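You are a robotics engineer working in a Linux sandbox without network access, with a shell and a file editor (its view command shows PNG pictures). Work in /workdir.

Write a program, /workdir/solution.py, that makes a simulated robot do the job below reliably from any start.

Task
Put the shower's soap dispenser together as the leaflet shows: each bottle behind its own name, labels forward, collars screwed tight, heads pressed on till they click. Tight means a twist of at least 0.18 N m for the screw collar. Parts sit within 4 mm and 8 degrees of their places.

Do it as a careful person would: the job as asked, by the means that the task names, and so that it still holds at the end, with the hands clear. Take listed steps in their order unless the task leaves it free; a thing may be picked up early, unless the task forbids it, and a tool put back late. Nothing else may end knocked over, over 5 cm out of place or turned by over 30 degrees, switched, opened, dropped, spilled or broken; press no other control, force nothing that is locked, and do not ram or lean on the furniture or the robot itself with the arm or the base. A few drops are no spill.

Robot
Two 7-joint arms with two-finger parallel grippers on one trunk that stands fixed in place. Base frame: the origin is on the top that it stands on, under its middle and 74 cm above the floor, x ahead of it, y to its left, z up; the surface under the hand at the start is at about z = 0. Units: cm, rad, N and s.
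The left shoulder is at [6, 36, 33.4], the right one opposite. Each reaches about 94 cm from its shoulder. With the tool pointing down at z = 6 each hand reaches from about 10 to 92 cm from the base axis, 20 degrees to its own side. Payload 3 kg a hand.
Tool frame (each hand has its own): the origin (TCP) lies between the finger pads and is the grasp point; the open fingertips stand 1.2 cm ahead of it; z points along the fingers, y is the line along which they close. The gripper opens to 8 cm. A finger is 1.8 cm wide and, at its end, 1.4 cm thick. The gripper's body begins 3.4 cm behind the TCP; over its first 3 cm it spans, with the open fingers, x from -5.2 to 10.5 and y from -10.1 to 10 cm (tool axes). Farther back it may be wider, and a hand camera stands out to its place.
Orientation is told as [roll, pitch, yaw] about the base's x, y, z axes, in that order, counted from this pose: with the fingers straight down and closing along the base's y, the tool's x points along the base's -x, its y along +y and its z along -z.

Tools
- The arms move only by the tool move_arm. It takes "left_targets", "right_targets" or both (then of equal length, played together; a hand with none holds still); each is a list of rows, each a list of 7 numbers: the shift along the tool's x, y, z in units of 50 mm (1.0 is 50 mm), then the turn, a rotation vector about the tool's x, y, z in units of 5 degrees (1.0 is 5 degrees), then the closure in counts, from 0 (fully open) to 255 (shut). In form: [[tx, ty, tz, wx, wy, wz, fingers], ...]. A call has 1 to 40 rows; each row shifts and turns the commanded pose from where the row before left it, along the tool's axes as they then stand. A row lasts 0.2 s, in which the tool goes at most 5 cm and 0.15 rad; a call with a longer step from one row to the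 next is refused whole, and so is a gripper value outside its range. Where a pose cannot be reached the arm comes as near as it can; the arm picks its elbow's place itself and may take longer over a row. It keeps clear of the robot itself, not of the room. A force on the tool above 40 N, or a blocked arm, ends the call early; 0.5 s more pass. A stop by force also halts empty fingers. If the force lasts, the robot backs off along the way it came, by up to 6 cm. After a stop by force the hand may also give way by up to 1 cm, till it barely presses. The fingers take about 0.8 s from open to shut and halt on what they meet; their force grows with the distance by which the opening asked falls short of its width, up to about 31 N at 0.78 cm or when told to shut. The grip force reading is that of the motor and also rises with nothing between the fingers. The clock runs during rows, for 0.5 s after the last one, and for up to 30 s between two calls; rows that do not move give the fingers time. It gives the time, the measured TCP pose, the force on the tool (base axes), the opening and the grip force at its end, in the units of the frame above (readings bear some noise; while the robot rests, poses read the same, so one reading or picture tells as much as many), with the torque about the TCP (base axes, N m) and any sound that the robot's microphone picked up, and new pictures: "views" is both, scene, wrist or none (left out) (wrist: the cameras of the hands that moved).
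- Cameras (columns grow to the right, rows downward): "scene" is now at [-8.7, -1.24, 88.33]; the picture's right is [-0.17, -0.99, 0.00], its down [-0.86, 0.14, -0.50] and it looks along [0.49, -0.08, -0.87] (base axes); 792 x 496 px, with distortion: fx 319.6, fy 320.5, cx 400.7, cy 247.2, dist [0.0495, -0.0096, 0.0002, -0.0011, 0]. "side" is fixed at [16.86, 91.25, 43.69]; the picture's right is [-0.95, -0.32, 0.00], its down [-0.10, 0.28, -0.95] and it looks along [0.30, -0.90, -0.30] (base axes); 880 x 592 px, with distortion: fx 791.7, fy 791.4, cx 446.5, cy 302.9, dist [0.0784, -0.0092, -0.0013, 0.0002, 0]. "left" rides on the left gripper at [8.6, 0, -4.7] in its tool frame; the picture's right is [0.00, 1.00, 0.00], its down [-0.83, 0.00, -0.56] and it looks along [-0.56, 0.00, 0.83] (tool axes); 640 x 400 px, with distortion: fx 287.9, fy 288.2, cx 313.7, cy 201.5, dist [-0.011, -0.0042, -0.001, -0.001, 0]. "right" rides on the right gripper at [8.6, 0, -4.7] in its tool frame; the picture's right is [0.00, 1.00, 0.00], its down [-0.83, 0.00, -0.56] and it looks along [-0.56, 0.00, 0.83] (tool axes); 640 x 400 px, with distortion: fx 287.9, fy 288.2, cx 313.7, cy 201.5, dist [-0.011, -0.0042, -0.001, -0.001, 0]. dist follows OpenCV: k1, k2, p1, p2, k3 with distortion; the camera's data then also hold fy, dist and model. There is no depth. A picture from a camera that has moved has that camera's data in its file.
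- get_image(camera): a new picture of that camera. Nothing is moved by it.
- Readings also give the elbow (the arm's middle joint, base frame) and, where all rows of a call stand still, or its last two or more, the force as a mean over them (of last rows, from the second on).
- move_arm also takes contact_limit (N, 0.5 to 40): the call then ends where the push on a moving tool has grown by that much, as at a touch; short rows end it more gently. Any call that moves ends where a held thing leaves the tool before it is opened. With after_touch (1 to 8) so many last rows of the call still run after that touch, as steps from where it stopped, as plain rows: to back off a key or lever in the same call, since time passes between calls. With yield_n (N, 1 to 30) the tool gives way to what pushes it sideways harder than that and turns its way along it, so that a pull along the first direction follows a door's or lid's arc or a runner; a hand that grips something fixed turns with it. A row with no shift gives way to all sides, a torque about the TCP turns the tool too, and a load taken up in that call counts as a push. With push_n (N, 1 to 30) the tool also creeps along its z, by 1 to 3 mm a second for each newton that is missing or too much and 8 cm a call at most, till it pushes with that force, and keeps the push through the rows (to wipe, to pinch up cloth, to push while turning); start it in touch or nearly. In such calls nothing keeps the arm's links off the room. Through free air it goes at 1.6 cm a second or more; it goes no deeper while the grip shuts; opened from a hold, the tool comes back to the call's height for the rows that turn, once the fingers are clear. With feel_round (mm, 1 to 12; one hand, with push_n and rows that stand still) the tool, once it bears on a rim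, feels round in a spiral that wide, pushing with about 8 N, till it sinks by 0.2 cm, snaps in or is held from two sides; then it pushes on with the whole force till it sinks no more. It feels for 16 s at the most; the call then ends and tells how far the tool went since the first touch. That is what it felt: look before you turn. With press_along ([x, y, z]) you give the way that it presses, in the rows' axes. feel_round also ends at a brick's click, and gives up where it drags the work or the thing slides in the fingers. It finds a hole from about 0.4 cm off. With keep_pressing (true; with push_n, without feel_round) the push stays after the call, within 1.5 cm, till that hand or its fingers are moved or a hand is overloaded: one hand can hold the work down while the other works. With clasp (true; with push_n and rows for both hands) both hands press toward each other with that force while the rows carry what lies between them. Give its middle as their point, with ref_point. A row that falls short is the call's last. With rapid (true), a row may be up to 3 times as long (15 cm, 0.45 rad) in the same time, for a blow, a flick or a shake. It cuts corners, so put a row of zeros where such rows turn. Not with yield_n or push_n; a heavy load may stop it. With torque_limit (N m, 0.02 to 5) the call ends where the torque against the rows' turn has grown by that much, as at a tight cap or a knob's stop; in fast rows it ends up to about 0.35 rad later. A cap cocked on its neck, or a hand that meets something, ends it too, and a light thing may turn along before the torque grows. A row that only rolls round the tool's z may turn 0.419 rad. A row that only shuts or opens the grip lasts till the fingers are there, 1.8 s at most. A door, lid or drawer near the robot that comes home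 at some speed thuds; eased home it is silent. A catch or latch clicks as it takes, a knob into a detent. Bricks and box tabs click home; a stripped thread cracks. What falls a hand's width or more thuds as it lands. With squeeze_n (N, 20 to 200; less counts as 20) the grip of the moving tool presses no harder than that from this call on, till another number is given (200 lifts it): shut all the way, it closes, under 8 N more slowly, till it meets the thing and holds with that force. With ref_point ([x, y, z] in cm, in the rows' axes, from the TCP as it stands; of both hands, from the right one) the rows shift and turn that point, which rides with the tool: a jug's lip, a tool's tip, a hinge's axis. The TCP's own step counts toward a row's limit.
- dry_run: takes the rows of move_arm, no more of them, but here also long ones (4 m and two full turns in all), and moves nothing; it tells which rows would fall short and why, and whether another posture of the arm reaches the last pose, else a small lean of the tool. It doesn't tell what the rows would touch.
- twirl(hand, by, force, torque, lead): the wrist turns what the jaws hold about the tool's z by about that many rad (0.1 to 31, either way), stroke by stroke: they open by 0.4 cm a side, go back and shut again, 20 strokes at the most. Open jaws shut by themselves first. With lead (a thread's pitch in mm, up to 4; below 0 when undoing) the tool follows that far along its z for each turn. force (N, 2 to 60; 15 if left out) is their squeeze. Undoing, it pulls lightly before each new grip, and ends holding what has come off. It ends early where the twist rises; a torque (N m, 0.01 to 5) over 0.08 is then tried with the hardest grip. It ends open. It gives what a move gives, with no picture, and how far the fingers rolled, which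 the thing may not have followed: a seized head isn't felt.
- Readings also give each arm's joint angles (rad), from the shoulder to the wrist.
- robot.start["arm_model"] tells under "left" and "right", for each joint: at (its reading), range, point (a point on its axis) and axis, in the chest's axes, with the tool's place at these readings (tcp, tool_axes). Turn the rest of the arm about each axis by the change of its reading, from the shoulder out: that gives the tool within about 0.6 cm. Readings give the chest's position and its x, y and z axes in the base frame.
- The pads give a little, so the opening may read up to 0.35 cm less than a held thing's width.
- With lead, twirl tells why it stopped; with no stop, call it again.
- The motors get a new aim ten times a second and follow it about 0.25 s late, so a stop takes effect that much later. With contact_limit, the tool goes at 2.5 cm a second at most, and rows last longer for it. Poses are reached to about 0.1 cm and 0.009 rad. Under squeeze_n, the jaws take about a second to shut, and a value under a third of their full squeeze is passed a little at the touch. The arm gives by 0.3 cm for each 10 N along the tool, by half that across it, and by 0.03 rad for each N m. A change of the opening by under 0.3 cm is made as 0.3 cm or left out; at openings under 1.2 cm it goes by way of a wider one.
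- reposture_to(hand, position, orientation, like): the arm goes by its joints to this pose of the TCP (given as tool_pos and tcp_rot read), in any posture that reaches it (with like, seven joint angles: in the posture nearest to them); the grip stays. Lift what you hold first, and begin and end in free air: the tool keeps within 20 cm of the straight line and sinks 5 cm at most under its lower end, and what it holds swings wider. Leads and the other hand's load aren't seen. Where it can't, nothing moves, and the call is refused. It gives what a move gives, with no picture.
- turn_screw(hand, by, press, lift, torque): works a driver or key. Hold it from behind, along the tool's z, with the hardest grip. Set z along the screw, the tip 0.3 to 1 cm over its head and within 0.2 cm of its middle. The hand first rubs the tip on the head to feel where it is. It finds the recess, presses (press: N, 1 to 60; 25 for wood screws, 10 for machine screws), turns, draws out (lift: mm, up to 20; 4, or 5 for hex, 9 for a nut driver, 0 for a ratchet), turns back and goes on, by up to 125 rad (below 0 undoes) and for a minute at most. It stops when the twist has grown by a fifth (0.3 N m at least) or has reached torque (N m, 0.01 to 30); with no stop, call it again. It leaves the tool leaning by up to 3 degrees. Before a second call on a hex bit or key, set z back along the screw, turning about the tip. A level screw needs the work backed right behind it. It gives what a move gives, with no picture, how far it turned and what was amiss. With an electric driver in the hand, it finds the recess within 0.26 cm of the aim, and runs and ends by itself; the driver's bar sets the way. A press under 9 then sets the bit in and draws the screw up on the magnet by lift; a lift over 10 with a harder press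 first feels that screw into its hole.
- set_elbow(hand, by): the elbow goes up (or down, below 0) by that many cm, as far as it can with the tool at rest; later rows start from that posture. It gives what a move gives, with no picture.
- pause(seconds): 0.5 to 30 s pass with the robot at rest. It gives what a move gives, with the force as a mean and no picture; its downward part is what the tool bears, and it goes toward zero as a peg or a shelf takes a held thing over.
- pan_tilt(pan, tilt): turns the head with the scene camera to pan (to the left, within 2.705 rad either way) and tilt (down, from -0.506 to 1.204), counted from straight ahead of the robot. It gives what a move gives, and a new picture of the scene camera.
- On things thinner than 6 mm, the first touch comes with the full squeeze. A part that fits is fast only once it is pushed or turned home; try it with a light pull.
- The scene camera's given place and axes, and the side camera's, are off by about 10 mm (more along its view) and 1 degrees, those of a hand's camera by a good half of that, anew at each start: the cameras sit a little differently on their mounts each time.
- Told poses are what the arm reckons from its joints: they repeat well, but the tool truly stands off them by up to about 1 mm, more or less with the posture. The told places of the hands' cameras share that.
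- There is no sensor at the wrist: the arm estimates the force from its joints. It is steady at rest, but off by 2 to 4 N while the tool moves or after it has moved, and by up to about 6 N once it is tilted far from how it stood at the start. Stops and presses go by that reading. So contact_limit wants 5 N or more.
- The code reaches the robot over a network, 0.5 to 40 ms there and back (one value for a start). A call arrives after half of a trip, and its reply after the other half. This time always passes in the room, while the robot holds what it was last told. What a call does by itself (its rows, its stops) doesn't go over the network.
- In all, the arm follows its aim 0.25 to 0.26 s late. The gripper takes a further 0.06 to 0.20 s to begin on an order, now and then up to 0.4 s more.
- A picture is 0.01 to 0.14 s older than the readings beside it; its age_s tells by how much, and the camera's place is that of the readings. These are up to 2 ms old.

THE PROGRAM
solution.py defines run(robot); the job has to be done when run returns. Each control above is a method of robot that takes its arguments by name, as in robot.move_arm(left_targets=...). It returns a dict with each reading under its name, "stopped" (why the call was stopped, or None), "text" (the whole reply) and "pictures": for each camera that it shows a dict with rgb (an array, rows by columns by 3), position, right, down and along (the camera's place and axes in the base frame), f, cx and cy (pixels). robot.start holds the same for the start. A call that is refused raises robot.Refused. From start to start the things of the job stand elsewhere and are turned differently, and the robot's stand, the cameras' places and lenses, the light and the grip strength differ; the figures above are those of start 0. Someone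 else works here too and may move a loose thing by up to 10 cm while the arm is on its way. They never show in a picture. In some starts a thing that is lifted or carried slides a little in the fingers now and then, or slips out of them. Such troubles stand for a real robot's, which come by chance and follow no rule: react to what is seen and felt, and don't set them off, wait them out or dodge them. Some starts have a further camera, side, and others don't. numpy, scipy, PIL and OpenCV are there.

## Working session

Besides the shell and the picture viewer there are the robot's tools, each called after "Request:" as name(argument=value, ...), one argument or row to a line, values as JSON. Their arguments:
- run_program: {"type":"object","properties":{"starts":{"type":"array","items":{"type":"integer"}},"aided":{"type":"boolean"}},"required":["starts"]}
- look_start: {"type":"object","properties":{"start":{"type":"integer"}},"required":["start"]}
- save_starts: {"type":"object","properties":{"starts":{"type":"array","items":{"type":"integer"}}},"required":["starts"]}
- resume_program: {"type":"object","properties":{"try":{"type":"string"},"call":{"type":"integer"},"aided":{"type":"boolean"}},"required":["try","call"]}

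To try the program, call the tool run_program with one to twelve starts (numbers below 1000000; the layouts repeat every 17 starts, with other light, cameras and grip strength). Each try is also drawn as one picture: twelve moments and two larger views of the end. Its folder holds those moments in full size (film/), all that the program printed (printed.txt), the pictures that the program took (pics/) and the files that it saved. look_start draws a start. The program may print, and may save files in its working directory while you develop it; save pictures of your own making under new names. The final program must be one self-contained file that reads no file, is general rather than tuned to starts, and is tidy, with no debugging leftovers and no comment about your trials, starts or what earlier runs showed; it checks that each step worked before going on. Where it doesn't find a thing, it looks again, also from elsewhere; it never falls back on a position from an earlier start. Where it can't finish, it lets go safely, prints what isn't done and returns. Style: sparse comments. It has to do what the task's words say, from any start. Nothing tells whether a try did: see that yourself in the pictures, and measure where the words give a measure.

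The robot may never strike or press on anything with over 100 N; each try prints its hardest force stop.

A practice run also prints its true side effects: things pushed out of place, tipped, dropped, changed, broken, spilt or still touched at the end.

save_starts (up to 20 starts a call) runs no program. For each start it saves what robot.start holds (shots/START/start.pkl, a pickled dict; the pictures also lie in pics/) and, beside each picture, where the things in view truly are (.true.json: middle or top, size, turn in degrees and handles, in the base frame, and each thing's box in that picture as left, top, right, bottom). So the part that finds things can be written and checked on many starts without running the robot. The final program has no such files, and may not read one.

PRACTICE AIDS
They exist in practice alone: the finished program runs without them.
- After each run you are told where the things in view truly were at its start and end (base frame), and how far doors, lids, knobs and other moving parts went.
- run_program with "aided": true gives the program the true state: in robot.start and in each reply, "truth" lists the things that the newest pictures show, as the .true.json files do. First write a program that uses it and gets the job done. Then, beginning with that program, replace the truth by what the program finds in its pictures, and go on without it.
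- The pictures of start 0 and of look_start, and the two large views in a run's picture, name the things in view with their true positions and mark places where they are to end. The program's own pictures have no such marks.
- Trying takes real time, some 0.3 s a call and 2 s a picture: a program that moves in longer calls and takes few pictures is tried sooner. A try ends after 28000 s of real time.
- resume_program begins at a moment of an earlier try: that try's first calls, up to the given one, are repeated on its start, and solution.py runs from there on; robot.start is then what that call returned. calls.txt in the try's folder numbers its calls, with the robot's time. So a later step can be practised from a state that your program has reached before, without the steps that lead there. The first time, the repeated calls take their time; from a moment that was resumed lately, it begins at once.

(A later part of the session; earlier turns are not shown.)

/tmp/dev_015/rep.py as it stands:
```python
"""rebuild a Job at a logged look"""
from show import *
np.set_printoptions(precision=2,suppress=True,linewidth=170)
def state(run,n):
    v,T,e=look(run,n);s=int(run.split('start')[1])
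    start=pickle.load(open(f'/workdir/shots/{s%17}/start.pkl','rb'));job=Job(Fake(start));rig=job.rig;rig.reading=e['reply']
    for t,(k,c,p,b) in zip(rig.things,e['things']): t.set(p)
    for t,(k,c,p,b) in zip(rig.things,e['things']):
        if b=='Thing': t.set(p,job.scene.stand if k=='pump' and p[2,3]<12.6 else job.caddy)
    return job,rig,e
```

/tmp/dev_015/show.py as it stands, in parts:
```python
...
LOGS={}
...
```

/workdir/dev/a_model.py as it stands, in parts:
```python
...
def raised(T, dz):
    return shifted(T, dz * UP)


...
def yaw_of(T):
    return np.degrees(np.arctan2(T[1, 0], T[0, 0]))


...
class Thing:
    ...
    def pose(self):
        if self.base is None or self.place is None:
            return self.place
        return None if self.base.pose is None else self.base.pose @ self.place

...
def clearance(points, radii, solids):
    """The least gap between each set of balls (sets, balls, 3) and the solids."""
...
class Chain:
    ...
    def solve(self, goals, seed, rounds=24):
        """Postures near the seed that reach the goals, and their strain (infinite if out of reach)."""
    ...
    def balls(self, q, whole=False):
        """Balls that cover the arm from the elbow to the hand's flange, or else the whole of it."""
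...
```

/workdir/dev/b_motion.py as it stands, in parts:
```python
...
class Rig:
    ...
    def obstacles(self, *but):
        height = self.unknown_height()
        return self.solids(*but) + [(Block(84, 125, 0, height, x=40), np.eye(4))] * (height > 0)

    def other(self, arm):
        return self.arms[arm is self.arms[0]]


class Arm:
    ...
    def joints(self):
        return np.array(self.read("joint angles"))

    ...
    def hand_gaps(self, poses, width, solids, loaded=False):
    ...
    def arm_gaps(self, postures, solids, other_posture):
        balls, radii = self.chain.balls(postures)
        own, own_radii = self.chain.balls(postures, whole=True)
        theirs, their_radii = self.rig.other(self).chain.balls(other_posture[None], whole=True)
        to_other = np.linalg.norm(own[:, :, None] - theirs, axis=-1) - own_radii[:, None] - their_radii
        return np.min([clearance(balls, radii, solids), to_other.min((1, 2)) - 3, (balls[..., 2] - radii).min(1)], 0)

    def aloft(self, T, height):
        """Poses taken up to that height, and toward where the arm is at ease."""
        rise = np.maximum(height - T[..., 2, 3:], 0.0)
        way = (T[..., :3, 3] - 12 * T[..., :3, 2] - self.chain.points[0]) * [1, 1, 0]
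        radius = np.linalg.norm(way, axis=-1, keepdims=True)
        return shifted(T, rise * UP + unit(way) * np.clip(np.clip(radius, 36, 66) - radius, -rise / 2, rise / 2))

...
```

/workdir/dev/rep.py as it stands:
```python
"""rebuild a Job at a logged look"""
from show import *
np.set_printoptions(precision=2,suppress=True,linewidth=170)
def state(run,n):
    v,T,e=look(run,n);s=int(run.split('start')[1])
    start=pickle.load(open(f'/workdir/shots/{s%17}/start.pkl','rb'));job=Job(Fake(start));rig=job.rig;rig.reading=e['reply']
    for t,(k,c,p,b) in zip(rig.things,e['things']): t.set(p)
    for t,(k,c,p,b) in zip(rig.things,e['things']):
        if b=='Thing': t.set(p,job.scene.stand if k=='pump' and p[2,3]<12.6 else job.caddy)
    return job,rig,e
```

```bash
cd /workdir && grep -nE "REFUSED|OFF|PRINT|stopped: [^N]|^.{14,16}> " runs/016_start5/log.txt | sed -n '/ 554.5/,$p' | cut -c1-300 | head -50
```

```text
272:[ 554.5 c289] > put 
273:[ 557.5 c291] REFUSED reposture_to it found no way there; nothing moved {'position': [45.31, -19.64, 20.4], 'orientation': [-0.0, -0.27, -0.45], 'like': [0.3, -0.2, 0.12, 2.72, -0.4, 0.48, 1.21]} from [-0.557, 0.03, 0.052, 2.492, -2.679, -0.525, 1.719]
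325:[ 576.6 c305]    move_arm right stopped:  row 7 (right hand): TOUCH heard: None [45.19, -19.81, 14.43] [-0.1, 0.8, 2.0] 3.29
343:[ 577.6 c306] > release tcp z 14.44 over seat 0.14
346:[ 581.4 c309] > screw 
353:[ 684.8 c320]   TEXT twirl fingers rolled: 0.733 / strokes: 2 / stopped: the twist at the wrist rose to the torque asked for [[0.239, -0.009, 0.159, 2.667, 0.028, 0.466, -0.557]]
354:[ 684.8 c320]    twirl right stopped: the twist at the wrist rose to the torque asked for heard: None [44.98, -19.59, 14.33] [0.0, 1.0, -1.0] 5.11
357:[ 686.6 c322] > take collar left cost 5.5 at [ 34.3 -33.2   0. ] lean 0 final True
360:[ 709.8 c334] PRINT the collar is not where it was
361:[ 711.5 c335] > take collar right cost 9.4 at [ 30.1 -38.1   0. ] lean 15 final True
364:[ 740.8 c350] > put 
365:[ 742.5 c352] REFUSED reposture_to it found no way there; nothing moved {'position': [37.31, -20.19, 20.38], 'orientation': [0.0, 0.26, -0.19], 'like': [0.45, -0.27, -0.04, 2.7, 0.17, 0.93, 0.49]} from [1.283, -0.459, -1.15, 2.868, 2.007, -0.426, 0.899]
367:[ 742.5 c353] PRINT the right hand did not get where it was to go
368:[ 742.5 c354] REFUSED reposture_to it found no way there; nothing moved {'position': [47.5, -21.71, 24.17], 'orientation': [0.62, 0.2, -0.82], 'like': [0.88, -0.35, -0.56, 2.77, 0.96, 0.28, 0.3]} from [1.283, -0.459, -1.15, 2.868, 2.007, -0.426, 0.899]
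369:[ 748.2 c359] REFUSED reposture_to it found no way there; nothing moved {'position': [37.29, -20.13, 20.38], 'orientation': [0.0, 0.26, 0.86], 'like': [0.48, -0.26, 0.02, 2.68, -0.1, 0.96, -0.29]} from [1.857, -0.881, -1.339, 2.409, 2.124, -0.565, -1.107]
371:[ 748.2 c360] PRINT the right hand did not get where it was to go
372:[ 748.2 c361] REFUSED reposture_to it found no way there; nothing moved {'position': [51.54, -13.95, 43.5], 'orientation': [0.43, -1.01, 0.46], 'like': [1.15, -0.6, -0.62, 2.59, 0.96, 0.15, -1.16]} from [1.857, -0.881, -1.339, 2.409, 2.124, -0.565, -1.107]
373:[ 753.4 c366] REFUSED reposture_to it found no way there; nothing moved {'position': [37.57, -19.91, 22.0], 'orientation': [0.0, 0.26, 1.9], 'like': [0.46, -0.38, 0.11, 2.78, -0.29, 0.82, -1.14]} from [1.887, -0.981, -1.005, 2.238, 2.021, -0.548, -2.489]
375:[ 753.4 c367] PRINT the right hand did not get where it was to go
376:[ 753.4 c368] REFUSED reposture_to it found no way there; nothing moved {'position': [50.85, -13.32, 52.13], 'orientation': [1.26, -0.38, -0.47], 'like': [1.18, -0.71, -0.57, 2.51, 1.18, 0.14, -0.42]} from [1.887, -0.981, -1.005, 2.238, 2.021, -0.548, -2.489]
377:[ 757.4 c373] REFUSED reposture_to it found no way there; nothing moved {'position': [39.18, -19.46, 26.0], 'orientation': [0.0, 0.26, -1.5], 'like': [0.5, -0.49, -0.13, 2.79, 0.26, 0.77, 1.71]} from [1.737, -0.908, -0.911, 2.128, 2.417, -0.374, -1.915]
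379:[ 757.4 c374] PRINT the right hand did not get where it was to go
380:[ 757.4 c374] > put 
381:[ 757.4 c375] REFUSED reposture_to it found no way there; nothing moved {'position': [47.4, 1.6, 55.3], 'orientation': [-1.17, -0.56, 2.31], 'like': [1.41, -0.46, -0.49, 2.39, 0.83, -0.11, -1.99]} from [1.737, -0.908, -0.911, 2.128, 2.417, -0.374, -1.915]
382:[ 763.4 c380] REFUSED reposture_to it found no way there; nothing moved {'position': [36.95, 2.97, 15.0], 'orientation': [0.0, 0.26, -2.62], 'like': [0.99, 0.12, -0.11, 2.55, -0.33, 0.24, -2.47]} from [2.032, -0.621, -0.853, 2.103, 1.754, -0.435, -3.117]
384:[ 763.4 c381] PRINT the right hand did not get where it was to go
385:[ 763.4 c382] REFUSED reposture_to it found no way there; nothing moved {'position': [39.92, 16.14, 49.6], 'orientation': [-0.9, -0.5, 2.49], 'like': [1.5, -0.19, -0.45, 2.2, 0.75, 0.21, -1.89]} from [2.032, -0.621, -0.853, 2.103, 1.754, -0.435, -3.117]
387:[ 763.4 c383] PRINT the right hand did not get where it was to go
388:[ 763.4 c384] REFUSED reposture_to it found no way there; nothing moved {'position': [41.67, 15.29, 49.65], 'orientation': [-0.43, -0.95, 1.82], 'like': [1.42, -0.18, -0.41, 2.17, 0.93, 0.25, -1.41]} from [2.032, -0.621, -0.853, 2.103, 1.754, -0.435, -3.117]
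389:[ 767.4 c389] REFUSED reposture_to it found no way there; nothing moved {'position': [37.05, 3.03, 15.0], 'orientation': [0.0, 0.26, 0.52], 'like': [0.85, 0.25, 0.02, 2.22, 0.1, 0.92, 0.28]} from [2.84, -0.548, -1.541, 1.573, 2.615, -0.571, -3.452]
391:[ 767.4 c390] PRINT the right hand did not get where it was to go
392:[ 767.4 c390] PRINT no clear way for the right arm
393:[ 767.4 c390] > put 
394:[ 767.4 c390] PRINT no clear way for the right arm
395:[ 767.4 c390] PRINT no clear way for the right arm
396:[ 767.4 c390] PRINT no clear way for the right arm
397:[ 767.4 c390] PRINT no clear way for the right arm
398:[ 767.4 c390] > put 
399:[ 767.4 c390] PRINT no clear way for the right arm
400:[ 767.4 c390] PRINT no clear way for the right arm
401:[ 767.4 c390] PRINT no clear way for the right arm
402:[ 767.4 c390] PRINT no clear way for the right arm
403:[ 767.4 c390] > put 
404:[ 767.4 c390] PRINT no clear way for the right arm
405:[ 767.4 c390] PRINT no clear way for the right arm
406:[ 767.4 c390] PRINT no clear way for the right arm
407:[ 767.4 c390] PRINT no clear way for the right arm
408:[ 767.4 c390] > put 
409:[ 767.4 c390] PRINT no clear way for the right arm
410:[ 767.4 c390] PRINT no clear way for the right arm
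```

```bash
cd /workdir/dev && cat > t32.py <<'E'
from rep import *
for run,n in (('016_start6',83),('016_start11',86),('016_start5',72)):
    job,rig,e=state(run,n);arm=rig.arms[e['hand']=='right'];print(run,arm.name,arm.pose[:3,3],arm.joints,'stand',job.scene.stand.pose[:3,3],yaw_of(job.scene.stand.pose))
    solids=rig.obstacles()
    for dz in (-3,0,0.5,3,8):
        q,s=arm.chain.solve(raised(arm.pose,dz)[None],arm.joints[None])
        b,r=arm.chain.balls(q);per=[clearance(b,r,[x])[0] for x in solids]
        print(dz,s,q[0],'hand',arm.hand_gaps(raised(arm.pose,dz)[None],3.3,solids),'arm',arm.arm_gaps(q,solids,rig.other(arm).joints),np.argmin(per),min(per))
    for h in (0,14,18,22,26,30):
        q,s=arm.chain.solve(arm.aloft(arm.pose,h)[None],arm.joints[None]);print('  ',h,s,q[0],arm.arm_gaps(q,solids,rig.other(arm).joints))
    del LOGS[run]
E
python t32.py
```

```text
016_start6 right [ 34.9  -36.63   4.68] [ 0.5   0.15 -0.36  2.87  1.67  0.26 -2.55] stand [ 48.37 -38.54   0.  ] 119.74325990685489
-3 [1.83] [ 0.2   0.28 -0.09  2.78  1.87  0.25 -2.78] hand [-0.06] arm [3.66] 16 3.661808852913075
0 [2.03] [ 0.1   0.14  0.02  2.87  1.65  0.21 -2.56] hand [1.38] arm [5.66] 16 5.663791500783814
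0.5 [2.13] [ 0.1   0.11  0.03  2.88  1.6   0.21 -2.51] hand [1.88] arm [6.05] 16 6.047712795907321
3 [2.91] [ 0.14 -0.02 -0.03  2.96  1.35  0.22 -2.26] hand [1.88] arm [5.74] 9 5.738435869491481
8 [inf] [-0.11 -0.31  0.15  3.07  0.86  0.36 -1.82] hand [4.89] arm [3.12] 9 3.1216576714183306
   0 [2.03] [ 0.1   0.14  0.02  2.87  1.65  0.21 -2.56] [5.66]
   14 [2.11] [ 0.01 -0.23 -0.05  2.95  0.65  0.37 -1.68] [7.38]
   18 [1.2] [ 0.01 -0.33 -0.1   2.9   0.44  0.5  -1.51] [9.19]
   22 [0.43] [ 0.02 -0.39 -0.14  2.83  0.32  0.62 -1.41] [11.28]
   26 [0.17] [ 0.   -0.49 -0.13  2.79  0.26  0.76 -1.35] [12.47]
   30 [0.03] [-0.02 -0.56 -0.12  2.74  0.23  0.88 -1.31] [14.09]
016_start11 right [ 39.11 -44.38   4.64] [ 0.1   0.23 -0.19  2.73  1.74  0.2  -2.32] stand [ 47.59 -37.06   0.  ] 88.74721144822887
-3 [1.87] [ 0.06  0.35 -0.15  2.66  1.93  0.22 -2.51] hand [-0.03] arm [1.92] 16 1.9249258166679901
0 [1.49] [-0.08  0.22 -0.01  2.73  1.73  0.16 -2.32] hand [1.34] arm [4.43] 16 4.4261653649939126
0.5 [1.42] [-0.1   0.2   0.01  2.74  1.69  0.15 -2.28] hand [1.84] arm [4.88] 16 4.877675386824527
3 [1.31] [-0.15  0.09  0.06  2.82  1.44  0.15 -2.04] hand [1.66] arm [7.2] 16 7.202866290980248
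8 [2.23] [-0.11 -0.15 -0.05  2.95  0.87  0.21 -1.52] hand [3.51] arm [7.13] 9 7.133865865021018
   0 [1.49] [-0.08  0.22 -0.01  2.73  1.73  0.16 -2.32] [4.43]
   14 [0.8] [-0.09 -0.11 -0.12  2.85  0.69  0.26 -1.39] [10.5]
   18 [0.84] [-0.14 -0.26 -0.12  2.87  0.44  0.38 -1.18] [10.16]
   22 [0.64] [-0.18 -0.39 -0.12  2.86  0.31  0.51 -1.07] [10.64]
   26 [0.32] [-0.19 -0.5  -0.12  2.82  0.23  0.65 -1.  ] [11.77]
   30 [0.06] [-0.22 -0.57 -0.1   2.77  0.2   0.78 -0.96] [13.38]
016_start5 right [ 32.38 -42.93   4.71] [-1.54  0.41  0.75  2.79 -2.24  0.04  0.88] stand [ 44.42 -41.     0.  ] 101.61598386790997
-3 [3.04] [-1.89  0.76  0.91  2.83 -2.12  0.37  0.5 ] hand [-0.07] arm [5.65] 16 5.652807575598297
0 [3.06] [-1.78  0.5   0.91  2.86 -2.04  0.15  0.59] hand [1.42] arm [7.28] 16 7.283422660593272
0.5 [3.06] [-1.76  0.45  0.9   2.86 -2.03  0.11  0.6 ] hand [1.92] arm [7.57] 9 7.568673580591933
3 [inf] [-1.48  0.19  0.68  2.91 -1.8  -0.13  0.47] hand [4.42] arm [6.51] 9 6.514327393722815
8 [3.02] [-0.69  0.    0.03  2.78 -2.37 -0.35  1.24] hand [6.91] arm [11.84] 9 11.842593667306598
   0 [3.06] [-1.78  0.5   0.91  2.86 -2.04  0.15  0.59] [7.28]
   14 [3.96] [-0.33  0.08 -0.25  2.6  -2.49 -0.42  1.46] [16.48]
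   18 [6.1] [-0.41  0.03 -0.1   2.49 -2.68 -0.53  1.72] [18.7]
   22 [inf] [-0.52  0.    0.05  2.39 -2.77 -0.63  1.86] [19.99]
   26 [inf] [-0.67 -0.01  0.21  2.28 -2.81 -0.74  1.94] [20.04]
   30 [inf] [-1.25 -0.09  0.77  2.23 -2.77 -0.85  1.91] [20.05]
```

```bash
cd /workdir && for s in 2 14 9; do echo "=== $s"; n=$(grep -n "> take head" runs/016_start$s/log.txt | head -1 | cut -d: -f1); tail -n +$n runs/016_start$s/log.txt | grep -vE "slid head s0.[0-3]|follow|see_part" | cut -c1-150 | head -42; done
```

```text
=== 2
[ 835.4 c365] > take head right cost 5.3 at [ 34.9 -43.1   0. ] lean 0 final True
[ 861.5 c380] > put 
[ 868.0 c383]     v95 see_hold head s0.46 n91 moved 0.02/1.2 err 0.12 0.12 0.05 yaw 1.4 tilt 0/0.2
[ 868.0 c383]     v95 slid head s0.70 n94 moved 0.12/1.3 err 0.08 0.13 0.17 yaw 0.9 tilt 0/1.0
[ 870.0 c385]     v96 see_hold head s0.64 n95 moved 0.03/0.2 err 0.04 0.19 0.08 yaw 1.2 tilt 1/0.3
[ 870.0 c385]     v96 slid head s0.67 n95 moved 0.04/0.4 err 0.02 0.18 0.11 yaw 1.0 tilt 1/0.5
[ 872.3 c387]     v97 see_hold head s0.66 n95 moved 0.05/0.1 err 0.02 0.16 0.10 yaw 1.1 tilt 1/0.2
[ 872.3 c387]     v97 slid head s0.69 n94 moved 0.05/0.4 err 0.01 0.15 0.13 yaw 0.9 tilt 1/0.5
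[ 875.7 c389]    move_arm right stopped:  row 7 (right hand): TOUCH heard: None [53.79, -21.15, 18.46] [1.0, 0.3, -0.8] 2.13
[ 875.7 c389]   lowered head z 17.12 short 0.18 F [1.0, 0.3, -0.8]
[ 876.6 c390]     v98 see_hold head s0.68 n94 moved 0.01/0.1 err 0.04 0.09 0.12 yaw 1.1 tilt 1/0.2
[ 876.6 c390]     v98 slid head s0.69 n95 moved 0.04/0.3 err 0.03 0.09 0.15 yaw 1.0 tilt 1/0.4
[ 877.6 c391]   push z 17.11 F [1.0, -0.5, 2.7]
[ 878.5 c392]   push z 17.08 F [0.3, -1.5, 5.8]
[ 879.5 c393]   push z 16.96 F [-0.9, -1.8, 9.9]
[ 880.4 c394]   push z 16.88 F [-2.0, -2.4, 14.2]
[ 881.3 c395]    move_arm right stopped: None heard: snap [53.87, -21.08, 17.87] [-1.1, -1.2, 11.3] 2.13
[ 881.3 c395]   push z 16.53 F [-1.1, -1.2, 11.3]
[ 882.2 c396]   push z 16.51 F [0.8, -0.2, 2.5]
[ 882.2 c396] > release tcp z 17.85 over seat 0.06
[ 885.6 c399]     v99 inspect head s0.95 n84 moved 0.01/0.4 err 0.04 0.08 0.05 yaw 0.6 tilt 1/0.0
[ 885.6 c399]     v99 inspect head s0.94 n84 moved 0.05/0.5 err 0.04 0.11 0.10 yaw 0.6 tilt 1/0.3
[ 885.6 c399] > take head right cost 9.0 at [ 24.4 -41.3   0. ] lean 45 final True
[ 904.5 c412] > put 
[ 909.1 c415]     v102 see_hold head s0.46 n79 moved 0.07/2.3 err -0.10 0.17 0.00 yaw -1.7 tilt 1/0.3
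[ 909.1 c415]     v102 slid head s0.45 n74 moved 0.23/4.3 err -0.04 0.35 0.13 yaw 0.4 tilt 1/0.2
[ 909.1 c415]     v102 slid head s0.43 n88 moved 1.06/1.1 err -0.11 -0.49 1.96 yaw -3.9 tilt 1/71.1
[ 909.1 c415]     v102 slid head s0.41 n80 moved 0.91/0.6 err -0.07 -0.13 0.81 yaw -3.6 tilt 1/47.9
[ 909.1 c415]     v102 slid head s0.48 n71 moved 0.83/2.6 err -0.01 0.03 0.54 yaw -1.5 tilt 1/36.1
[ 909.1 c415]     v102 slid head s0.46 n78 moved 0.62/1.7 err -0.08 0.12 0.17 yaw -2.5 tilt 1/23.6
[ 909.1 c415]     v102 slid head s0.52 n84 moved 0.53/3.5 err -0.06 0.27 0.34 yaw -0.6 tilt 1/12.1
[ 909.1 c415]     v102 slid head s0.74 n82 moved 0.13/4.2 err -0.06 0.63 -0.02 yaw 0.2 tilt 1/11.3
[ 909.1 c415]     v102 slid head s0.62 n72 moved 0.13/4.9 err -0.06 0.96 0.10 yaw 0.8 tilt 1/22.7
[ 909.1 c415]     v102 slid head s0.47 n68 moved 0.18/0.4 err 0.05 1.27 0.39 yaw -4.0 tilt 1/36.2
[ 909.1 c415]     v102 slid head s0.50 n56 moved 0.14/0.5 err 0.08 1.46 0.31 yaw -4.3 tilt 1/47.5
[ 909.1 c415]     v102 slid head s0.50 n51 moved 0.32/0.5 err 0.08 1.58 0.41 yaw -4.2 tilt 1/59.5
[ 911.9 c417]     v103 see_hold head s0.70 n79 moved 0.01/0.0 err 0.03 0.37 0.69 yaw -0.1 tilt 12/0.4
[ 911.9 c417]     v103 slid head s0.72 n80 moved 0.12/0.2 err 0.02 0.37 0.81 yaw -0.3 tilt 12/0.4
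[ 914.1 c419]     v104 see_hold head s0.73 n80 moved 0.02/0.7 err -0.02 0.43 0.71 yaw 0.9 tilt 12/0.2
[ 914.1 c419]     v104 slid head s0.72 n81 moved 0.07/1.5 err -0.02 0.41 0.78 yaw 1.8 tilt 12/0.3
[ 917.1 c421]    move_arm right stopped:  row 7 (right hand): TOUCH heard: None [45.9, -20.34, 18.92] [-0.9, -0.2, 0.7] 2.1
[ 917.1 c421]   lowered head z 17.20 short 0.26 F [-0.9, -0.2, 0.7]
=== 14
[ 823.7 c353] > take head left cost 2.9 at [16.4 -6.3  0. ] lean 15 final True
[ 842.3 c366] > put 
[ 848.0 c369]     v93 see_hold head s0.44 n86 moved 0.03/0.3 err -0.03 -0.01 -0.01 yaw -1.1 tilt 0/0.2
[ 848.0 c369]     v93 slid head s0.83 n79 moved 0.11/0.6 err 0.04 0.02 0.09 yaw -1.0 tilt 0/0.4
[ 850.0 c371]     v94 see_hold head s0.81 n80 moved 0.02/0.0 err 0.04 0.02 0.16 yaw -1.0 tilt 0/0.4
[ 850.0 c371]     v94 slid head s0.82 n80 moved 0.05/1.2 err 0.03 0.02 0.19 yaw -0.7 tilt 0/1.4
[ 852.4 c373]     v95 see_hold head s0.83 n81 moved 0.01/0.1 err 0.03 -0.01 0.10 yaw -1.2 tilt 1/0.1
[ 852.4 c373]     v95 slid head s0.83 n81 moved 0.02/0.3 err 0.02 -0.01 0.10 yaw -1.0 tilt 1/0.4
[ 855.6 c375]    move_arm left stopped:  row 7 (left hand): TOUCH heard: None [43.02, 10.18, 18.73] [3.0, -0.7, 3.3] 2.1
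[ 855.6 c375]   lowered head z 17.12 short 0.18 F [3.0, -0.7, 3.3]
[ 856.5 c376]     v96 see_hold head s0.84 n80 moved 0.01/0.1 err 0.05 0.00 0.13 yaw -1.2 tilt 1/0.1
[ 856.5 c376]     v96 slid head s0.84 n80 moved 0.01/0.2 err 0.05 0.00 0.13 yaw -1.2 tilt 1/0.2
[ 859.7 c379]   lowered head z 17.14 short 0.20 F [1.8, -0.1, 2.3]
[ 860.6 c380]     v97 see_hold head s0.86 n79 moved 0.01/0.0 err 0.08 -0.04 0.14 yaw -0.6 tilt 1/0.4
[ 860.6 c380]     v97 slid head s0.84 n82 moved 0.08/1.3 err 0.03 -0.04 0.20 yaw -0.3 tilt 1/0.9
[ 863.7 c383]   lowered head z 17.15 short 0.21 F [0.7, -0.5, 4.7]
[ 864.6 c384]     v98 see_hold head s0.86 n80 moved 0.02/0.0 err 0.03 -0.01 0.15 yaw -1.1 tilt 1/0.2
[ 864.6 c384]     v98 slid head s0.86 n83 moved 0.07/1.7 err 0.00 -0.02 0.20 yaw -0.7 tilt 1/1.7
[ 867.5 c387]   lowered head z 17.17 short 0.23 F [0.8, 0.3, 3.2]
[ 868.4 c388]     v99 see_hold head s0.86 n78 moved 0.02/0.1 err 0.06 0.01 0.15 yaw -1.1 tilt 0/0.2
[ 868.4 c388]     v99 slid head s0.86 n79 moved 0.03/0.4 err 0.07 0.00 0.14 yaw -1.0 tilt 0/0.5
[ 871.5 c391]    move_arm left stopped:  row 4 (left hand): TOUCH heard: None [43.07, 10.29, 18.74] [1.6, -1.5, 2.2] 2.1
[ 871.5 c391]   lowered head z 17.13 short 0.19 F [1.6, -1.5, 2.2]
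[ 872.5 c392]     v100 see_hold head s0.85 n81 moved 0.03/0.1 err 0.10 -0.00 0.14 yaw -1.2 tilt 1/0.4
[ 872.5 c392]     v100 slid head s0.83 n82 moved 0.05/1.6 err 0.08 0.00 0.18 yaw -0.7 tilt 1/1.7
[ 875.8 c395]    move_arm left stopped:  row 5 (left hand): TOUCH heard: None [43.03, 10.09, 18.77] [2.6, -0.5, 1.4] 2.1
[ 875.8 c395]   lowered head z 17.17 short 0.23 F [2.6, -0.5, 1.4]
[ 876.7 c396]     v101 see_hold head s0.84 n79 moved 0.01/0.1 err 0.06 0.02 0.16 yaw -0.6 tilt 1/0.2
[ 876.7 c396]     v101 slid head s0.85 n79 moved 0.00/0.4 err 0.06 0.01 0.17 yaw -0.5 tilt 1/0.5
[ 880.3 c399]    move_arm left stopped:  row 6 (left hand): TOUCH heard: None [43.02, 10.23, 18.72] [0.1, -0.7, 1.8] 2.1
[ 880.3 c399]   lowered head z 17.12 short 0.18 F [0.1, -0.7, 1.8]
[ 881.2 c400]     v102 see_hold head s0.85 n80 moved 0.01/0.1 err 0.00 -0.04 0.13 yaw -1.2 tilt 1/0.4
[ 881.2 c400]     v102 slid head s0.86 n79 moved 0.03/0.3 err 0.00 -0.04 0.15 yaw -1.1 tilt 1/0.2
[ 884.9 c403]    move_arm left stopped:  row 6 (left hand): TOUCH heard: None [43.04, 10.13, 18.72] [2.9, -2.1, 0.6] 2.1
[ 884.9 c403]   lowered head z 17.12 short 0.18 F [2.9, -2.1, 0.6]
[ 885.8 c404]     v103 see_hold head s0.85 n81 moved 0.00/0.0 err 0.07 -0.03 0.13 yaw -1.1 tilt 0/0.1
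[ 885.8 c404]     v103 slid head s0.86 n81 moved 0.00/0.0 err 0.07 -0.03 0.12 yaw -1.1 tilt 0/0.2
[ 888.9 c407]   lowered head z 17.16 short 0.22 F [1.0, -1.5, 2.5]
[ 889.8 c408]     v104 see_hold head s0.84 n79 moved 0.02/0.1 err 0.09 -0.02 0.16 yaw -1.1 tilt 0/0.3
[ 889.8 c408]     v104 slid head s0.84 n83 moved 0.05/1.7 err 0.07 -0.03 0.20 yaw -0.8 tilt 0/1.9
[ 892.9 c411]   lowered head z 17.18 short 0.24 F [0.4, -0.4, 5.7]
[ 893.8 c412]     v105 see_hold head s0.83 n79 moved 0.01/0.0 err 0.08 -0.00 0.18 yaw -0.6 tilt 1/0.3
=== 9
[ 878.0 c393] > take head left cost 2.2 at [26.9 -0.5  0. ] lean 0 final True
[ 896.3 c406] > put 
[ 901.3 c409]     v101 see_hold head s0.31 n74 moved 0.03/1.6 err 0.02 0.04 0.06 yaw 0.3 tilt 1/0.1
[ 901.3 c409]     v101 slid head s0.69 n94 moved 0.15/1.2 err 0.05 0.05 0.20 yaw -0.5 tilt 1/1.0
[ 903.3 c411]     v102 see_hold head s0.68 n94 moved 0.00/0.3 err 0.06 0.03 0.10 yaw -0.8 tilt 1/0.3
[ 903.3 c411]     v102 slid head s0.68 n95 moved 0.01/0.9 err 0.07 0.03 0.10 yaw -0.5 tilt 1/1.0
[ 905.7 c413]     v103 see_hold head s0.62 n77 moved 0.02/0.4 err 0.13 0.06 0.11 yaw -0.9 tilt 1/0.3
[ 905.7 c413]     v103 slid head s0.65 n98 moved 0.15/2.7 err 0.13 -0.08 0.16 yaw -0.5 tilt 1/2.6
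[ 909.0 c415]    move_arm left stopped:  row 7 (left hand): TOUCH heard: None [47.52, 7.08, 18.53] [1.6, 0.6, 0.4] 2.09
[ 909.0 c415]   lowered head z 17.10 short 0.16 F [1.6, 0.6, 0.4]
[ 909.9 c416]     v104 see_hold head s0.67 n94 moved 0.01/0.5 err 0.08 0.03 0.11 yaw -0.5 tilt 1/0.2
[ 909.9 c416]     v104 slid head s0.69 n98 moved 0.12/2.8 err 0.08 -0.08 0.17 yaw 0.1 tilt 1/2.9
[ 911.0 c417]   push z 17.11 F [0.6, 1.4, 3.9]
[ 911.9 c418]   push z 17.07 F [1.2, 2.0, 7.3]
[ 912.8 c419]   push z 16.93 F [0.3, 2.2, 11.4]
[ 913.7 c420]   push z 16.76 F [0.4, 2.4, 14.5]
[ 914.6 c421]    move_arm left stopped: None heard: snap [47.6, 7.03, 18.0] [0.2, 2.9, 12.2] 2.09
[ 914.6 c421]   push z 16.58 F [0.2, 2.9, 12.2]
[ 915.6 c422]   push z 16.57 F [1.5, 1.1, 4.9]
[ 915.6 c422] > release tcp z 17.99 over seat 0.12
[ 918.7 c425]     v105 inspect head s0.93 n81 moved 0.07/0.1 err 0.07 0.06 0.05 yaw -0.5 tilt 1/0.0
[ 918.7 c425]     v105 inspect head s0.93 n82 moved 0.09/0.2 err 0.05 0.03 0.12 yaw -0.5 tilt 1/0.2
[ 918.7 c425] > take head left cost 2.4 at [ 20.3 -14.1   0. ] lean 0 final True
[ 936.0 c437] > put 
[ 942.7 c440]     v108 see_hold head s0.34 n76 moved 0.01/1.6 err -0.01 -0.06 0.03 yaw 0.8 tilt 0/0.1
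[ 942.7 c440]     v108 slid head s0.64 n90 moved 0.16/0.7 err 0.03 0.02 0.17 yaw -0.2 tilt 0/0.5
[ 944.6 c442]     v109 see_hold head s0.70 n84 moved 0.02/0.1 err 0.05 0.03 0.18 yaw -0.0 tilt 0/0.1
[ 944.6 c442]     v109 slid head s0.67 n87 moved 0.03/0.4 err 0.05 0.04 0.17 yaw 0.0 tilt 0/0.4
[ 946.9 c444]     v110 see_hold head s0.62 n92 moved 0.05/0.5 err 0.11 0.01 0.15 yaw -1.0 tilt 0/0.1
[ 946.9 c444]     v110 slid head s0.60 n97 moved 0.15/2.7 err 0.08 -0.11 0.21 yaw -0.0 tilt 0/2.6
[ 949.8 c446]   lowered head z 17.17 short 0.23 F [0.9, -0.9, 4.0]
[ 950.7 c447]     v111 see_hold head s0.58 n92 moved 0.03/0.4 err 0.09 -0.01 0.17 yaw -0.5 tilt 1/0.2
[ 950.7 c447]     v111 slid head s0.58 n93 moved 0.02/0.6 err 0.08 -0.00 0.17 yaw -0.1 tilt 1/0.6
[ 953.7 c450]    move_arm left stopped:  row 4 (left hand): TOUCH heard: None [55.26, 6.09, 18.54] [2.2, -0.4, 0.6] 2.09
[ 953.7 c450]   lowered head z 17.14 short 0.20 F [2.2, -0.4, 0.6]
[ 954.6 c451]     v112 see_hold head s0.59 n91 moved 0.05/0.6 err 0.10 -0.07 0.14 yaw -0.7 tilt 0/0.1
[ 954.6 c451]     v112 slid head s0.61 n97 moved 0.13/2.9 err 0.08 -0.15 0.20 yaw 0.1 tilt 0/2.8
[ 957.7 c454]   lowered head z 17.17 short 0.23 F [-1.0, 0.6, 3.9]
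[ 958.6 c455]     v113 see_hold head s0.57 n92 moved 0.05/0.4 err 0.03 -0.04 0.16 yaw -1.2 tilt 0/0.2
[ 958.6 c455]     v113 slid head s0.57 n96 moved 0.10/1.7 err 0.01 -0.11 0.20 yaw -0.4 tilt 0/1.7
[ 961.7 c458]    move_arm left stopped:  row 4 (left hand): TOUCH heard: None [55.4, 6.08, 18.55] [1.4, -1.4, 1.0] 2.09
[ 961.7 c458]   lowered head z 17.14 short 0.20 F [1.4, -1.4, 1.0]
```

```bash
cd /workdir && for s in 14 9; do echo "=== $s"; n=$(grep -n "> take head" runs/016_start$s/log.txt | head -1 | cut -d: -f1); tail -n +$n runs/016_start$s/log.txt | grep -E "heard: [^N]|PRINT|> |lowered|push" | cut -c1-130 | awk '/lowered/{c++; printf "%s ", $6 $7; next} {print ""; print}' | grep -v '^$' | head -30; done; echo; n=$(grep -n "lowered head z 17.20" runs/016_start2/log.txt | head -1 | cut -d: -f1); tail -n +$n runs/016_start2/log.txt | grep -vE "slid head|follow|see_part" | cut -c1-150 | head -24
```

```text
=== 14
[ 823.7 c353] > take head left cost 2.9 at [16.4 -6.3  0. ] lean 15 final True
[ 842.3 c366] > put 
z17.12 z17.14 z17.15 z17.17 z17.13 z17.17 z17.12 z17.12 z17.16 z17.18 z17.18 z17.17 z17.18 z17.17 
[ 911.3 c429] PRINT the head does not go into its place
z17.16 z17.14 z17.15 z17.12 z17.12 z17.14 z17.13 z17.14 z17.16 z17.18 z17.18 z17.17 z17.18 z17.17 
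[ 977.8 c494] PRINT the head does not go into its place
z17.15 z17.21 z17.23 17.24short 17.21short 17.21short 17.21short 17.20short 17.22short 17.24short 17.20short 17.25short 17.15short 17.16short 
[1047.6 c559] PRINT the head does not go into its place
17.14short 17.18short 17.20short 17.17short 17.16short 17.16short 17.16short 17.16short 17.17short 17.19short 17.19short 17.20short 17.21short 17.17short 
[1116.8 c624] PRINT the head does not go into its place
[1117.6 c625] > put 
[1122.2 c628]    move_arm left stopped: None heard: snap [40.81, 26.69, 16.0] [-2.2, 0.8, 29.8] 2.17
[1122.2 c628] PRINT the left hand did not get where it was to go
[1126.0 c631] PRINT the head met something over its place
[1131.1 c634] PRINT the head met something over its place
[1136.0 c637] PRINT the head met something over its place
[1136.0 c637] > put 
[1152.0 c643] PRINT the head met something over its place
[1156.0 c646] PRINT the head met something over its place
[1157.7 c647] PRINT the left hand did not get where it was to go
[1159.4 c648] PRINT the left hand did not get where it was to go
[1159.4 c648] > put 
[1176.9 c654] PRINT the head met something over its place
[1180.8 c657] PRINT the head met something over its place
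[1185.9 c660] PRINT the head met something over its place
[1190.7 c663] PRINT the head met something over its place
[1190.7 c663] > put 
[1190.7 c663] PRINT the left hand cannot bring the head to its place
[1190.7 c663] PRINT the left hand cannot bring the head to its place
[1190.7 c663] PRINT the left hand cannot bring the head to its place
=== 9
[ 878.0 c393] > take head left cost 2.2 at [26.9 -0.5  0. ] lean 0 final True
[ 896.3 c406] > put 
z17.10 
[ 911.0 c417]   push z 17.11 F [0.6, 1.4, 3.9]
[ 911.9 c418]   push z 17.07 F [1.2, 2.0, 7.3]
[ 912.8 c419]   push z 16.93 F [0.3, 2.2, 11.4]
[ 913.7 c420]   push z 16.76 F [0.4, 2.4, 14.5]
[ 914.6 c421]    move_arm left stopped: None heard: snap [47.6, 7.03, 18.0] [0.2, 2.9, 12.2] 2.09
[ 914.6 c421]   push z 16.58 F [0.2, 2.9, 12.2]
[ 915.6 c422]   push z 16.57 F [1.5, 1.1, 4.9]
[ 915.6 c422] > release tcp z 17.99 over seat 0.12
[ 918.7 c425] > take head left cost 2.4 at [ 20.3 -14.1   0. ] lean 0 final True
[ 936.0 c437] > put 
z17.17 z17.14 z17.17 z17.14 z17.16 z17.16 z17.15 z17.15 z17.18 z17.21 z17.21 z17.23 z17.22 17.20short 
[1005.0 c500] PRINT the head does not go into its place
17.20short 17.17short 17.21short 17.17short 17.13short 17.17short 17.14short 17.17short 17.20short 17.19short 17.21short 17.21short 17.18short 17.18short 
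[1071.2 c565] PRINT the head does not go into its place
17.12short 
[1085.1 c578]   push z 17.11 F [-0.3, 0.5, 5.1]
[1086.0 c579]   push z 17.08 F [0.5, -0.5, 8.0]
[1086.9 c580]   push z 17.00 F [-0.2, 0.0, 11.8]
[1087.8 c581]   push z 16.91 F [0.2, 0.2, 14.2]
[1088.7 c582]   push z 16.90 F [-0.5, 0.7, 17.4]
[1089.6 c583]    move_arm left stopped: None heard: snap [55.33, 6.18, 17.91] [-0.7, 1.5, 15.2] 2.09
[1089.6 c583]   push z 16.51 F [-0.7, 1.5, 15.2]
[1090.5 c584]   push z 16.51 F [0.6, 0.3, 7.9]
[1090.5 c584] > release tcp z 17.91 over seat 0.06
[1093.7 c587] > take head left cost 9.2 at [ 15.  -20.4   0. ] lean 15 final False
[1118.5 c600] > put 
-0.05short 

[ 917.1 c421]   lowered head z 17.20 short 0.26 F [-0.9, -0.2, 0.7]
[ 918.0 c422]     v105 see_hold head s0.74 n80 moved 0.01/0.3 err 0.06 0.44 0.71 yaw 0.6 tilt 12/0.2
[ 921.4 c425]    move_arm right stopped:  row 6 (right hand): TOUCH heard: None [45.79, -20.46, 18.95] [-1.1, -1.2, 0.8] 2.1
[ 921.4 c425]   lowered head z 17.23 short 0.29 F [-1.1, -1.2, 0.8]
[ 922.4 c426]     v106 see_hold head s0.74 n80 moved 0.04/0.3 err -0.02 0.41 0.73 yaw 0.2 tilt 12/0.3
[ 925.6 c429]   lowered head z 17.18 short 0.24 F [-2.1, 0.0, 5.6]
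[ 926.5 c430]     v107 see_hold head s0.74 n81 moved 0.01/0.9 err -0.03 0.40 0.68 yaw 1.2 tilt 12/0.1
[ 929.8 c433]    move_arm right stopped:  row 5 (right hand): TOUCH heard: None [45.85, -20.46, 18.96] [-0.5, -0.9, -0.2] 2.1
[ 929.8 c433]   lowered head z 17.24 short 0.30 F [-0.5, -0.9, -0.2]
[ 930.7 c434]     v108 see_hold head s0.73 n80 moved 0.01/0.5 err -0.00 0.41 0.74 yaw 0.8 tilt 12/0.5
[ 934.1 c437]    move_arm right stopped:  row 6 (right hand): TOUCH heard: None [45.69, -20.24, 18.92] [-1.8, -0.7, 1.4] 2.1
[ 934.1 c437]   lowered head z 17.20 short 0.26 F [-1.8, -0.7, 1.4]
[ 935.0 c438]     v109 see_hold head s0.71 n81 moved 0.00/0.2 err -0.03 0.44 0.70 yaw 0.6 tilt 12/0.4
[ 938.4 c441]    move_arm right stopped:  row 6 (right hand): TOUCH heard: None [45.97, -20.32, 18.92] [-1.0, 0.0, 1.9] 2.1
[ 938.4 c441]   lowered head z 17.20 short 0.26 F [-1.0, 0.0, 1.9]
[ 939.3 c442]     v110 see_hold head s0.74 n80 moved 0.02/0.3 err 0.01 0.37 0.70 yaw 0.2 tilt 12/0.2
[ 942.8 c445]    move_arm right stopped:  row 6 (right hand): TOUCH heard: None [45.66, -20.38, 18.96] [-1.5, 0.0, 0.0] 2.1
[ 942.8 c445]   lowered head z 17.24 short 0.30 F [-1.5, 0.0, 0.0]
[ 943.7 c446]     v111 see_hold head s0.68 n80 moved 0.01/0.3 err -0.01 0.40 0.74 yaw 0.2 tilt 12/0.2
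[ 947.1 c449]    move_arm right stopped:  row 6 (right hand): TOUCH heard: None [45.8, -20.32, 18.93] [-1.0, -1.1, 1.7] 2.1
[ 947.1 c449]   lowered head z 17.21 short 0.27 F [-1.0, -1.1, 1.7]
[ 948.0 c450]     v112 see_hold head s0.73 n80 moved 0.01/0.3 err -0.06 0.45 0.71 yaw 0.1 tilt 12/0.2
[ 951.5 c453]    move_arm right stopped:  row 6 (right hand): TOUCH heard: None [45.84, -20.68, 19.0] [-0.3, -1.0, 1.2] 2.1
[ 951.5 c453]   lowered head z 17.28 short 0.34 F [-0.3, -1.0, 1.2]
```

```bash
cd /workdir/dev && cat t19.py t27.py
```

```text
"""errors of every logged fit along the hand's horizontal x and y"""
from show import *
import collections
def truth_of(e,kind,colour,pose):
    c=[t for t in true_things(globals(),e['reply'].get('truth',[])) if t.kind==kind and t.colour==colour]
    if not c: return None
    t=min(c,key=lambda t:np.linalg.norm((t.pose-pose)[:3,3]))
    return t if np.linalg.norm((t.pose-pose)[:3,3])<1 else None
def hand(e):
    h=e['hand'];r=e['reply'];ro,p,y=np.degrees(r[h+'_tcp_rot']);return frame(*r[h+'_tool_pos'],y,p,ro)@DOWN
def axes(P):
    y=P[:3,1];x=np.cross(y,-UP);return np.array([x,y,UP])
if __name__=='__main__':
  S=collections.defaultdict(list)
  for d in sorted(glob.glob(f'/workdir/runs/{sys.argv[1]}_*')):
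    run=os.path.basename(d);look(run,0)
    for e in LOGS[run]:
        P=hand(e);A=axes(P)
        if P[2,2]>-.99: continue
        for k,c,guess,doubt,pivot,pose,score in e['fits']:
            t=truth_of(e,k,c,pose)
            if t is None or score<.4: continue
            rel=A@(pose-P)[:3,3]
            if pivot is not None:
                S[k,'hold slid' if doubt[2]>.5 else 'hold firm'].append((run,e['hand'],*(A@(pose-t.pose)[:3,3])))
                if doubt[2]<.5: S[k,'hold mech'].append((run,e['hand'],*(A@(guess-t.pose)[:3,3])))
            elif doubt[0]<.3: S[k,'part'].append((run,e['hand'],*(A@(pose-t.pose)[:3,3])))
            elif k=='caddy': S[k,'caddy'].append((run,e['hand'],*(A@(pose-t.pose)[:3,3])))
            elif np.hypot(*rel[:2])<4: S[k,'pick '+('low' if P[2,3]-pose[2,3]-grasps(k).tools[0][2,3]<3.5 else 'high')].append((run,e['hand'],*(A@(pose-t.pose)[:3,3])))
    del LOGS[run]
  for key in sorted(S):
    v=np.array([r[2:] for r in S[key]]);print(key,len(v),'mean',v.mean(0).round(2),'sd',v.std(0).round(2))
"""true motion of the held thing in the hand"""
from t19 import *
np.set_printoptions(precision=2,suppress=True,linewidth=170)
for d in sorted(glob.glob(f'/workdir/runs/{sys.argv[1]}_*')):
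    run=os.path.basename(d);look(run,0);prev=None;last=None
    for n,e in enumerate(LOGS[run]):
        P=hand(e);held=[t for t in e['things'] if t[3]=='Arm']
        cur=None
        if not held:
            prev=None
            for k,c,guess,doubt,pivot,pose,score in e['fits']:
                t=truth_of(e,k,c,pose)
                if t is not None: last=t
            continue
        k,c,pose,_=held[0]
        T=[t for t in true_things(globals(),e['reply'].get('truth',[])) if t.kind==k and t.colour==c]
        if not T: continue
        t=min(T,key=lambda t:np.linalg.norm((t.pose-pose)[:3,3]))
        A=axes(P);rel=A@(t.pose-P)[:3,3];err=A@(t.pose-pose)[:3,3]
        if prev is None:
            if np.abs(err).max()>.3 or t.tilt>1: print(run,n,k,'first',err,t.tilt)
        elif np.abs(rel-prev).max()>.12: print(run,n,k,'moved',rel-prev,t.tilt)
        prev=rel
    del LOGS[run]
```

```bash
cd /workdir/dev && python t27.py 016 2>&1 | grep -vE "start14 (1[3-9][0-9]|2[0-9][0-9])|start9 (1[4-9][0-9]|2[0-9][0-9])" | head -70; python t27.py 015 | head -40
```

```text
016_start1 117 head moved [-0.   -0.08 -0.26] 4
016_start11 13 tray first [ 0.04 -0.06 -1.09] 4
016_start11 14 tray moved [-0.09  0.06  0.89] 0
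016_start11 16 tray moved [0.06 0.07 0.21] 0
016_start11 23 bottle moved [-0.01  0.13  0.01] 0
016_start11 34 bottle first [0.32 0.01 0.03] 0
016_start11 41 pump first [ 0.33 -0.05  0.03] 0
016_start12 85 collar moved [ 0.    0.11 -0.21] 6
016_start12 86 collar moved [ 0.02 -0.08  0.21] 2
016_start12 111 head moved [ 0.05 -0.08 -0.13] 4
016_start13 15 tray moved [ 0.07 -0.01 -0.12] 0
016_start13 17 tray moved [ 0.07 -0.08 -0.25] 1
016_start13 18 tray moved [-0.04  0.03  0.34] 0
016_start13 49 pump moved [ 0.16  0.06 -0.06] 1
016_start13 59 pump moved [ 0.15  0.11 -0.08] 2
016_start13 61 pump moved [-0.16 -0.07  0.05] 0
016_start13 114 head moved [ 0.    0.13 -0.05] 4
016_start13 130 head moved [-0.03  0.13 -0.09] 4
016_start13 133 head moved [-0.01  0.13 -0.06] 4
016_start16 30 bottle moved [ 0.03  0.13 -0.01] 1
016_start16 31 bottle moved [ 0.01 -0.13  0.03] 0
016_start16 67 collar moved [-0.03 -0.05 -0.27] 9
016_start16 68 collar moved [ 0.01 -0.01  0.15] 5
016_start2 45 pump moved [-0.02  0.13  0.03] 0
016_start2 68 collar moved [-0.01  0.02 -0.13] 2
016_start2 88 collar moved [-0.06 -0.12 -0.02] 0
016_start2 103 head moved [ 0.08  0.08 -0.74] 12
016_start4 13 tray moved [-0.06 -0.02 -0.15] 1
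016_start4 15 tray moved [-0.01  0.01  0.12] 1
016_start4 75 collar moved [ 0.02  0.13 -0.1 ] 0
016_start5 13 tray moved [ 0.05  0.02 -0.24] 1
016_start5 16 tray moved [ 0.06 -0.07 -0.18] 1
016_start5 17 tray moved [0.01 0.08 0.16] 1
016_start5 52 pump moved [-0.13 -0.04 -0.04] 0
016_start5 76 collar moved [-0.12  0.02 -0.24] 7
016_start8 16 tray moved [ 0.02 -0.01  0.14] 0
016_start9 22 bottle moved [ 0.04  0.14 -0.02] 0
016_start9 29 bottle moved [-0.01 -0.13 -0.02] 1
016_start9 35 bottle moved [-0.01  0.15  0.06] 0
016_start9 57 pump moved [-0.04 -0.14  0.01] 0
015_start12 17 tray moved [-0.03 -0.01  0.13] 0
015_start12 71 collar moved [-0.08 -0.02 -0.13] 3
015_start12 72 collar moved [ 0.08 -0.1   0.22] 0
015_start12 90 collar moved [-0.11 -0.06 -0.24] 6
015_start12 95 collar moved [ 0.04 -0.05  0.18] 1
015_start12 102 head moved [ 0.05 -0.12  0.04] 0
015_start3 13 tray first [ 0.14 -0.09 -1.04] 4
015_start3 14 tray moved [-0.11 -0.01  0.9 ] 1
015_start3 23 bottle moved [ 0.11 -0.02  0.12] 1
015_start3 60 collar moved [-0.06 -0.01  0.12] 1
015_start3 68 collar moved [ 0.02  0.04 -0.19] 1
015_start3 87 head first [-0.33 -0.05 -0.06] 0
015_start5 75 collar moved [-0.01  0.01 -0.13] 5
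015_start5 76 collar moved [ 0.09 -0.02  0.26] 1
015_start7 30 bottle moved [-0.02  0.04  0.18] 0
015_start7 73 collar moved [0.03 0.04 0.15] 1
015_start7 90 collar moved [0.02 0.06 0.2 ] 1
015_start8 49 pump first [0.3  0.01 0.02] 0
015_start8 82 collar moved [-0.03  0.01 -0.24] 9
015_start8 83 collar moved [0.01 0.05 0.31] 3
015_start8 92 head moved [ 0.09 -0.   -0.15] 4
015_start8 98 head moved [ 0.01  0.   -0.24] 1
015_start8 99 head moved [ 0.05 -0.08 -2.17] 41
015_start8 105 head moved [-0.    0.01  0.35] 48
```

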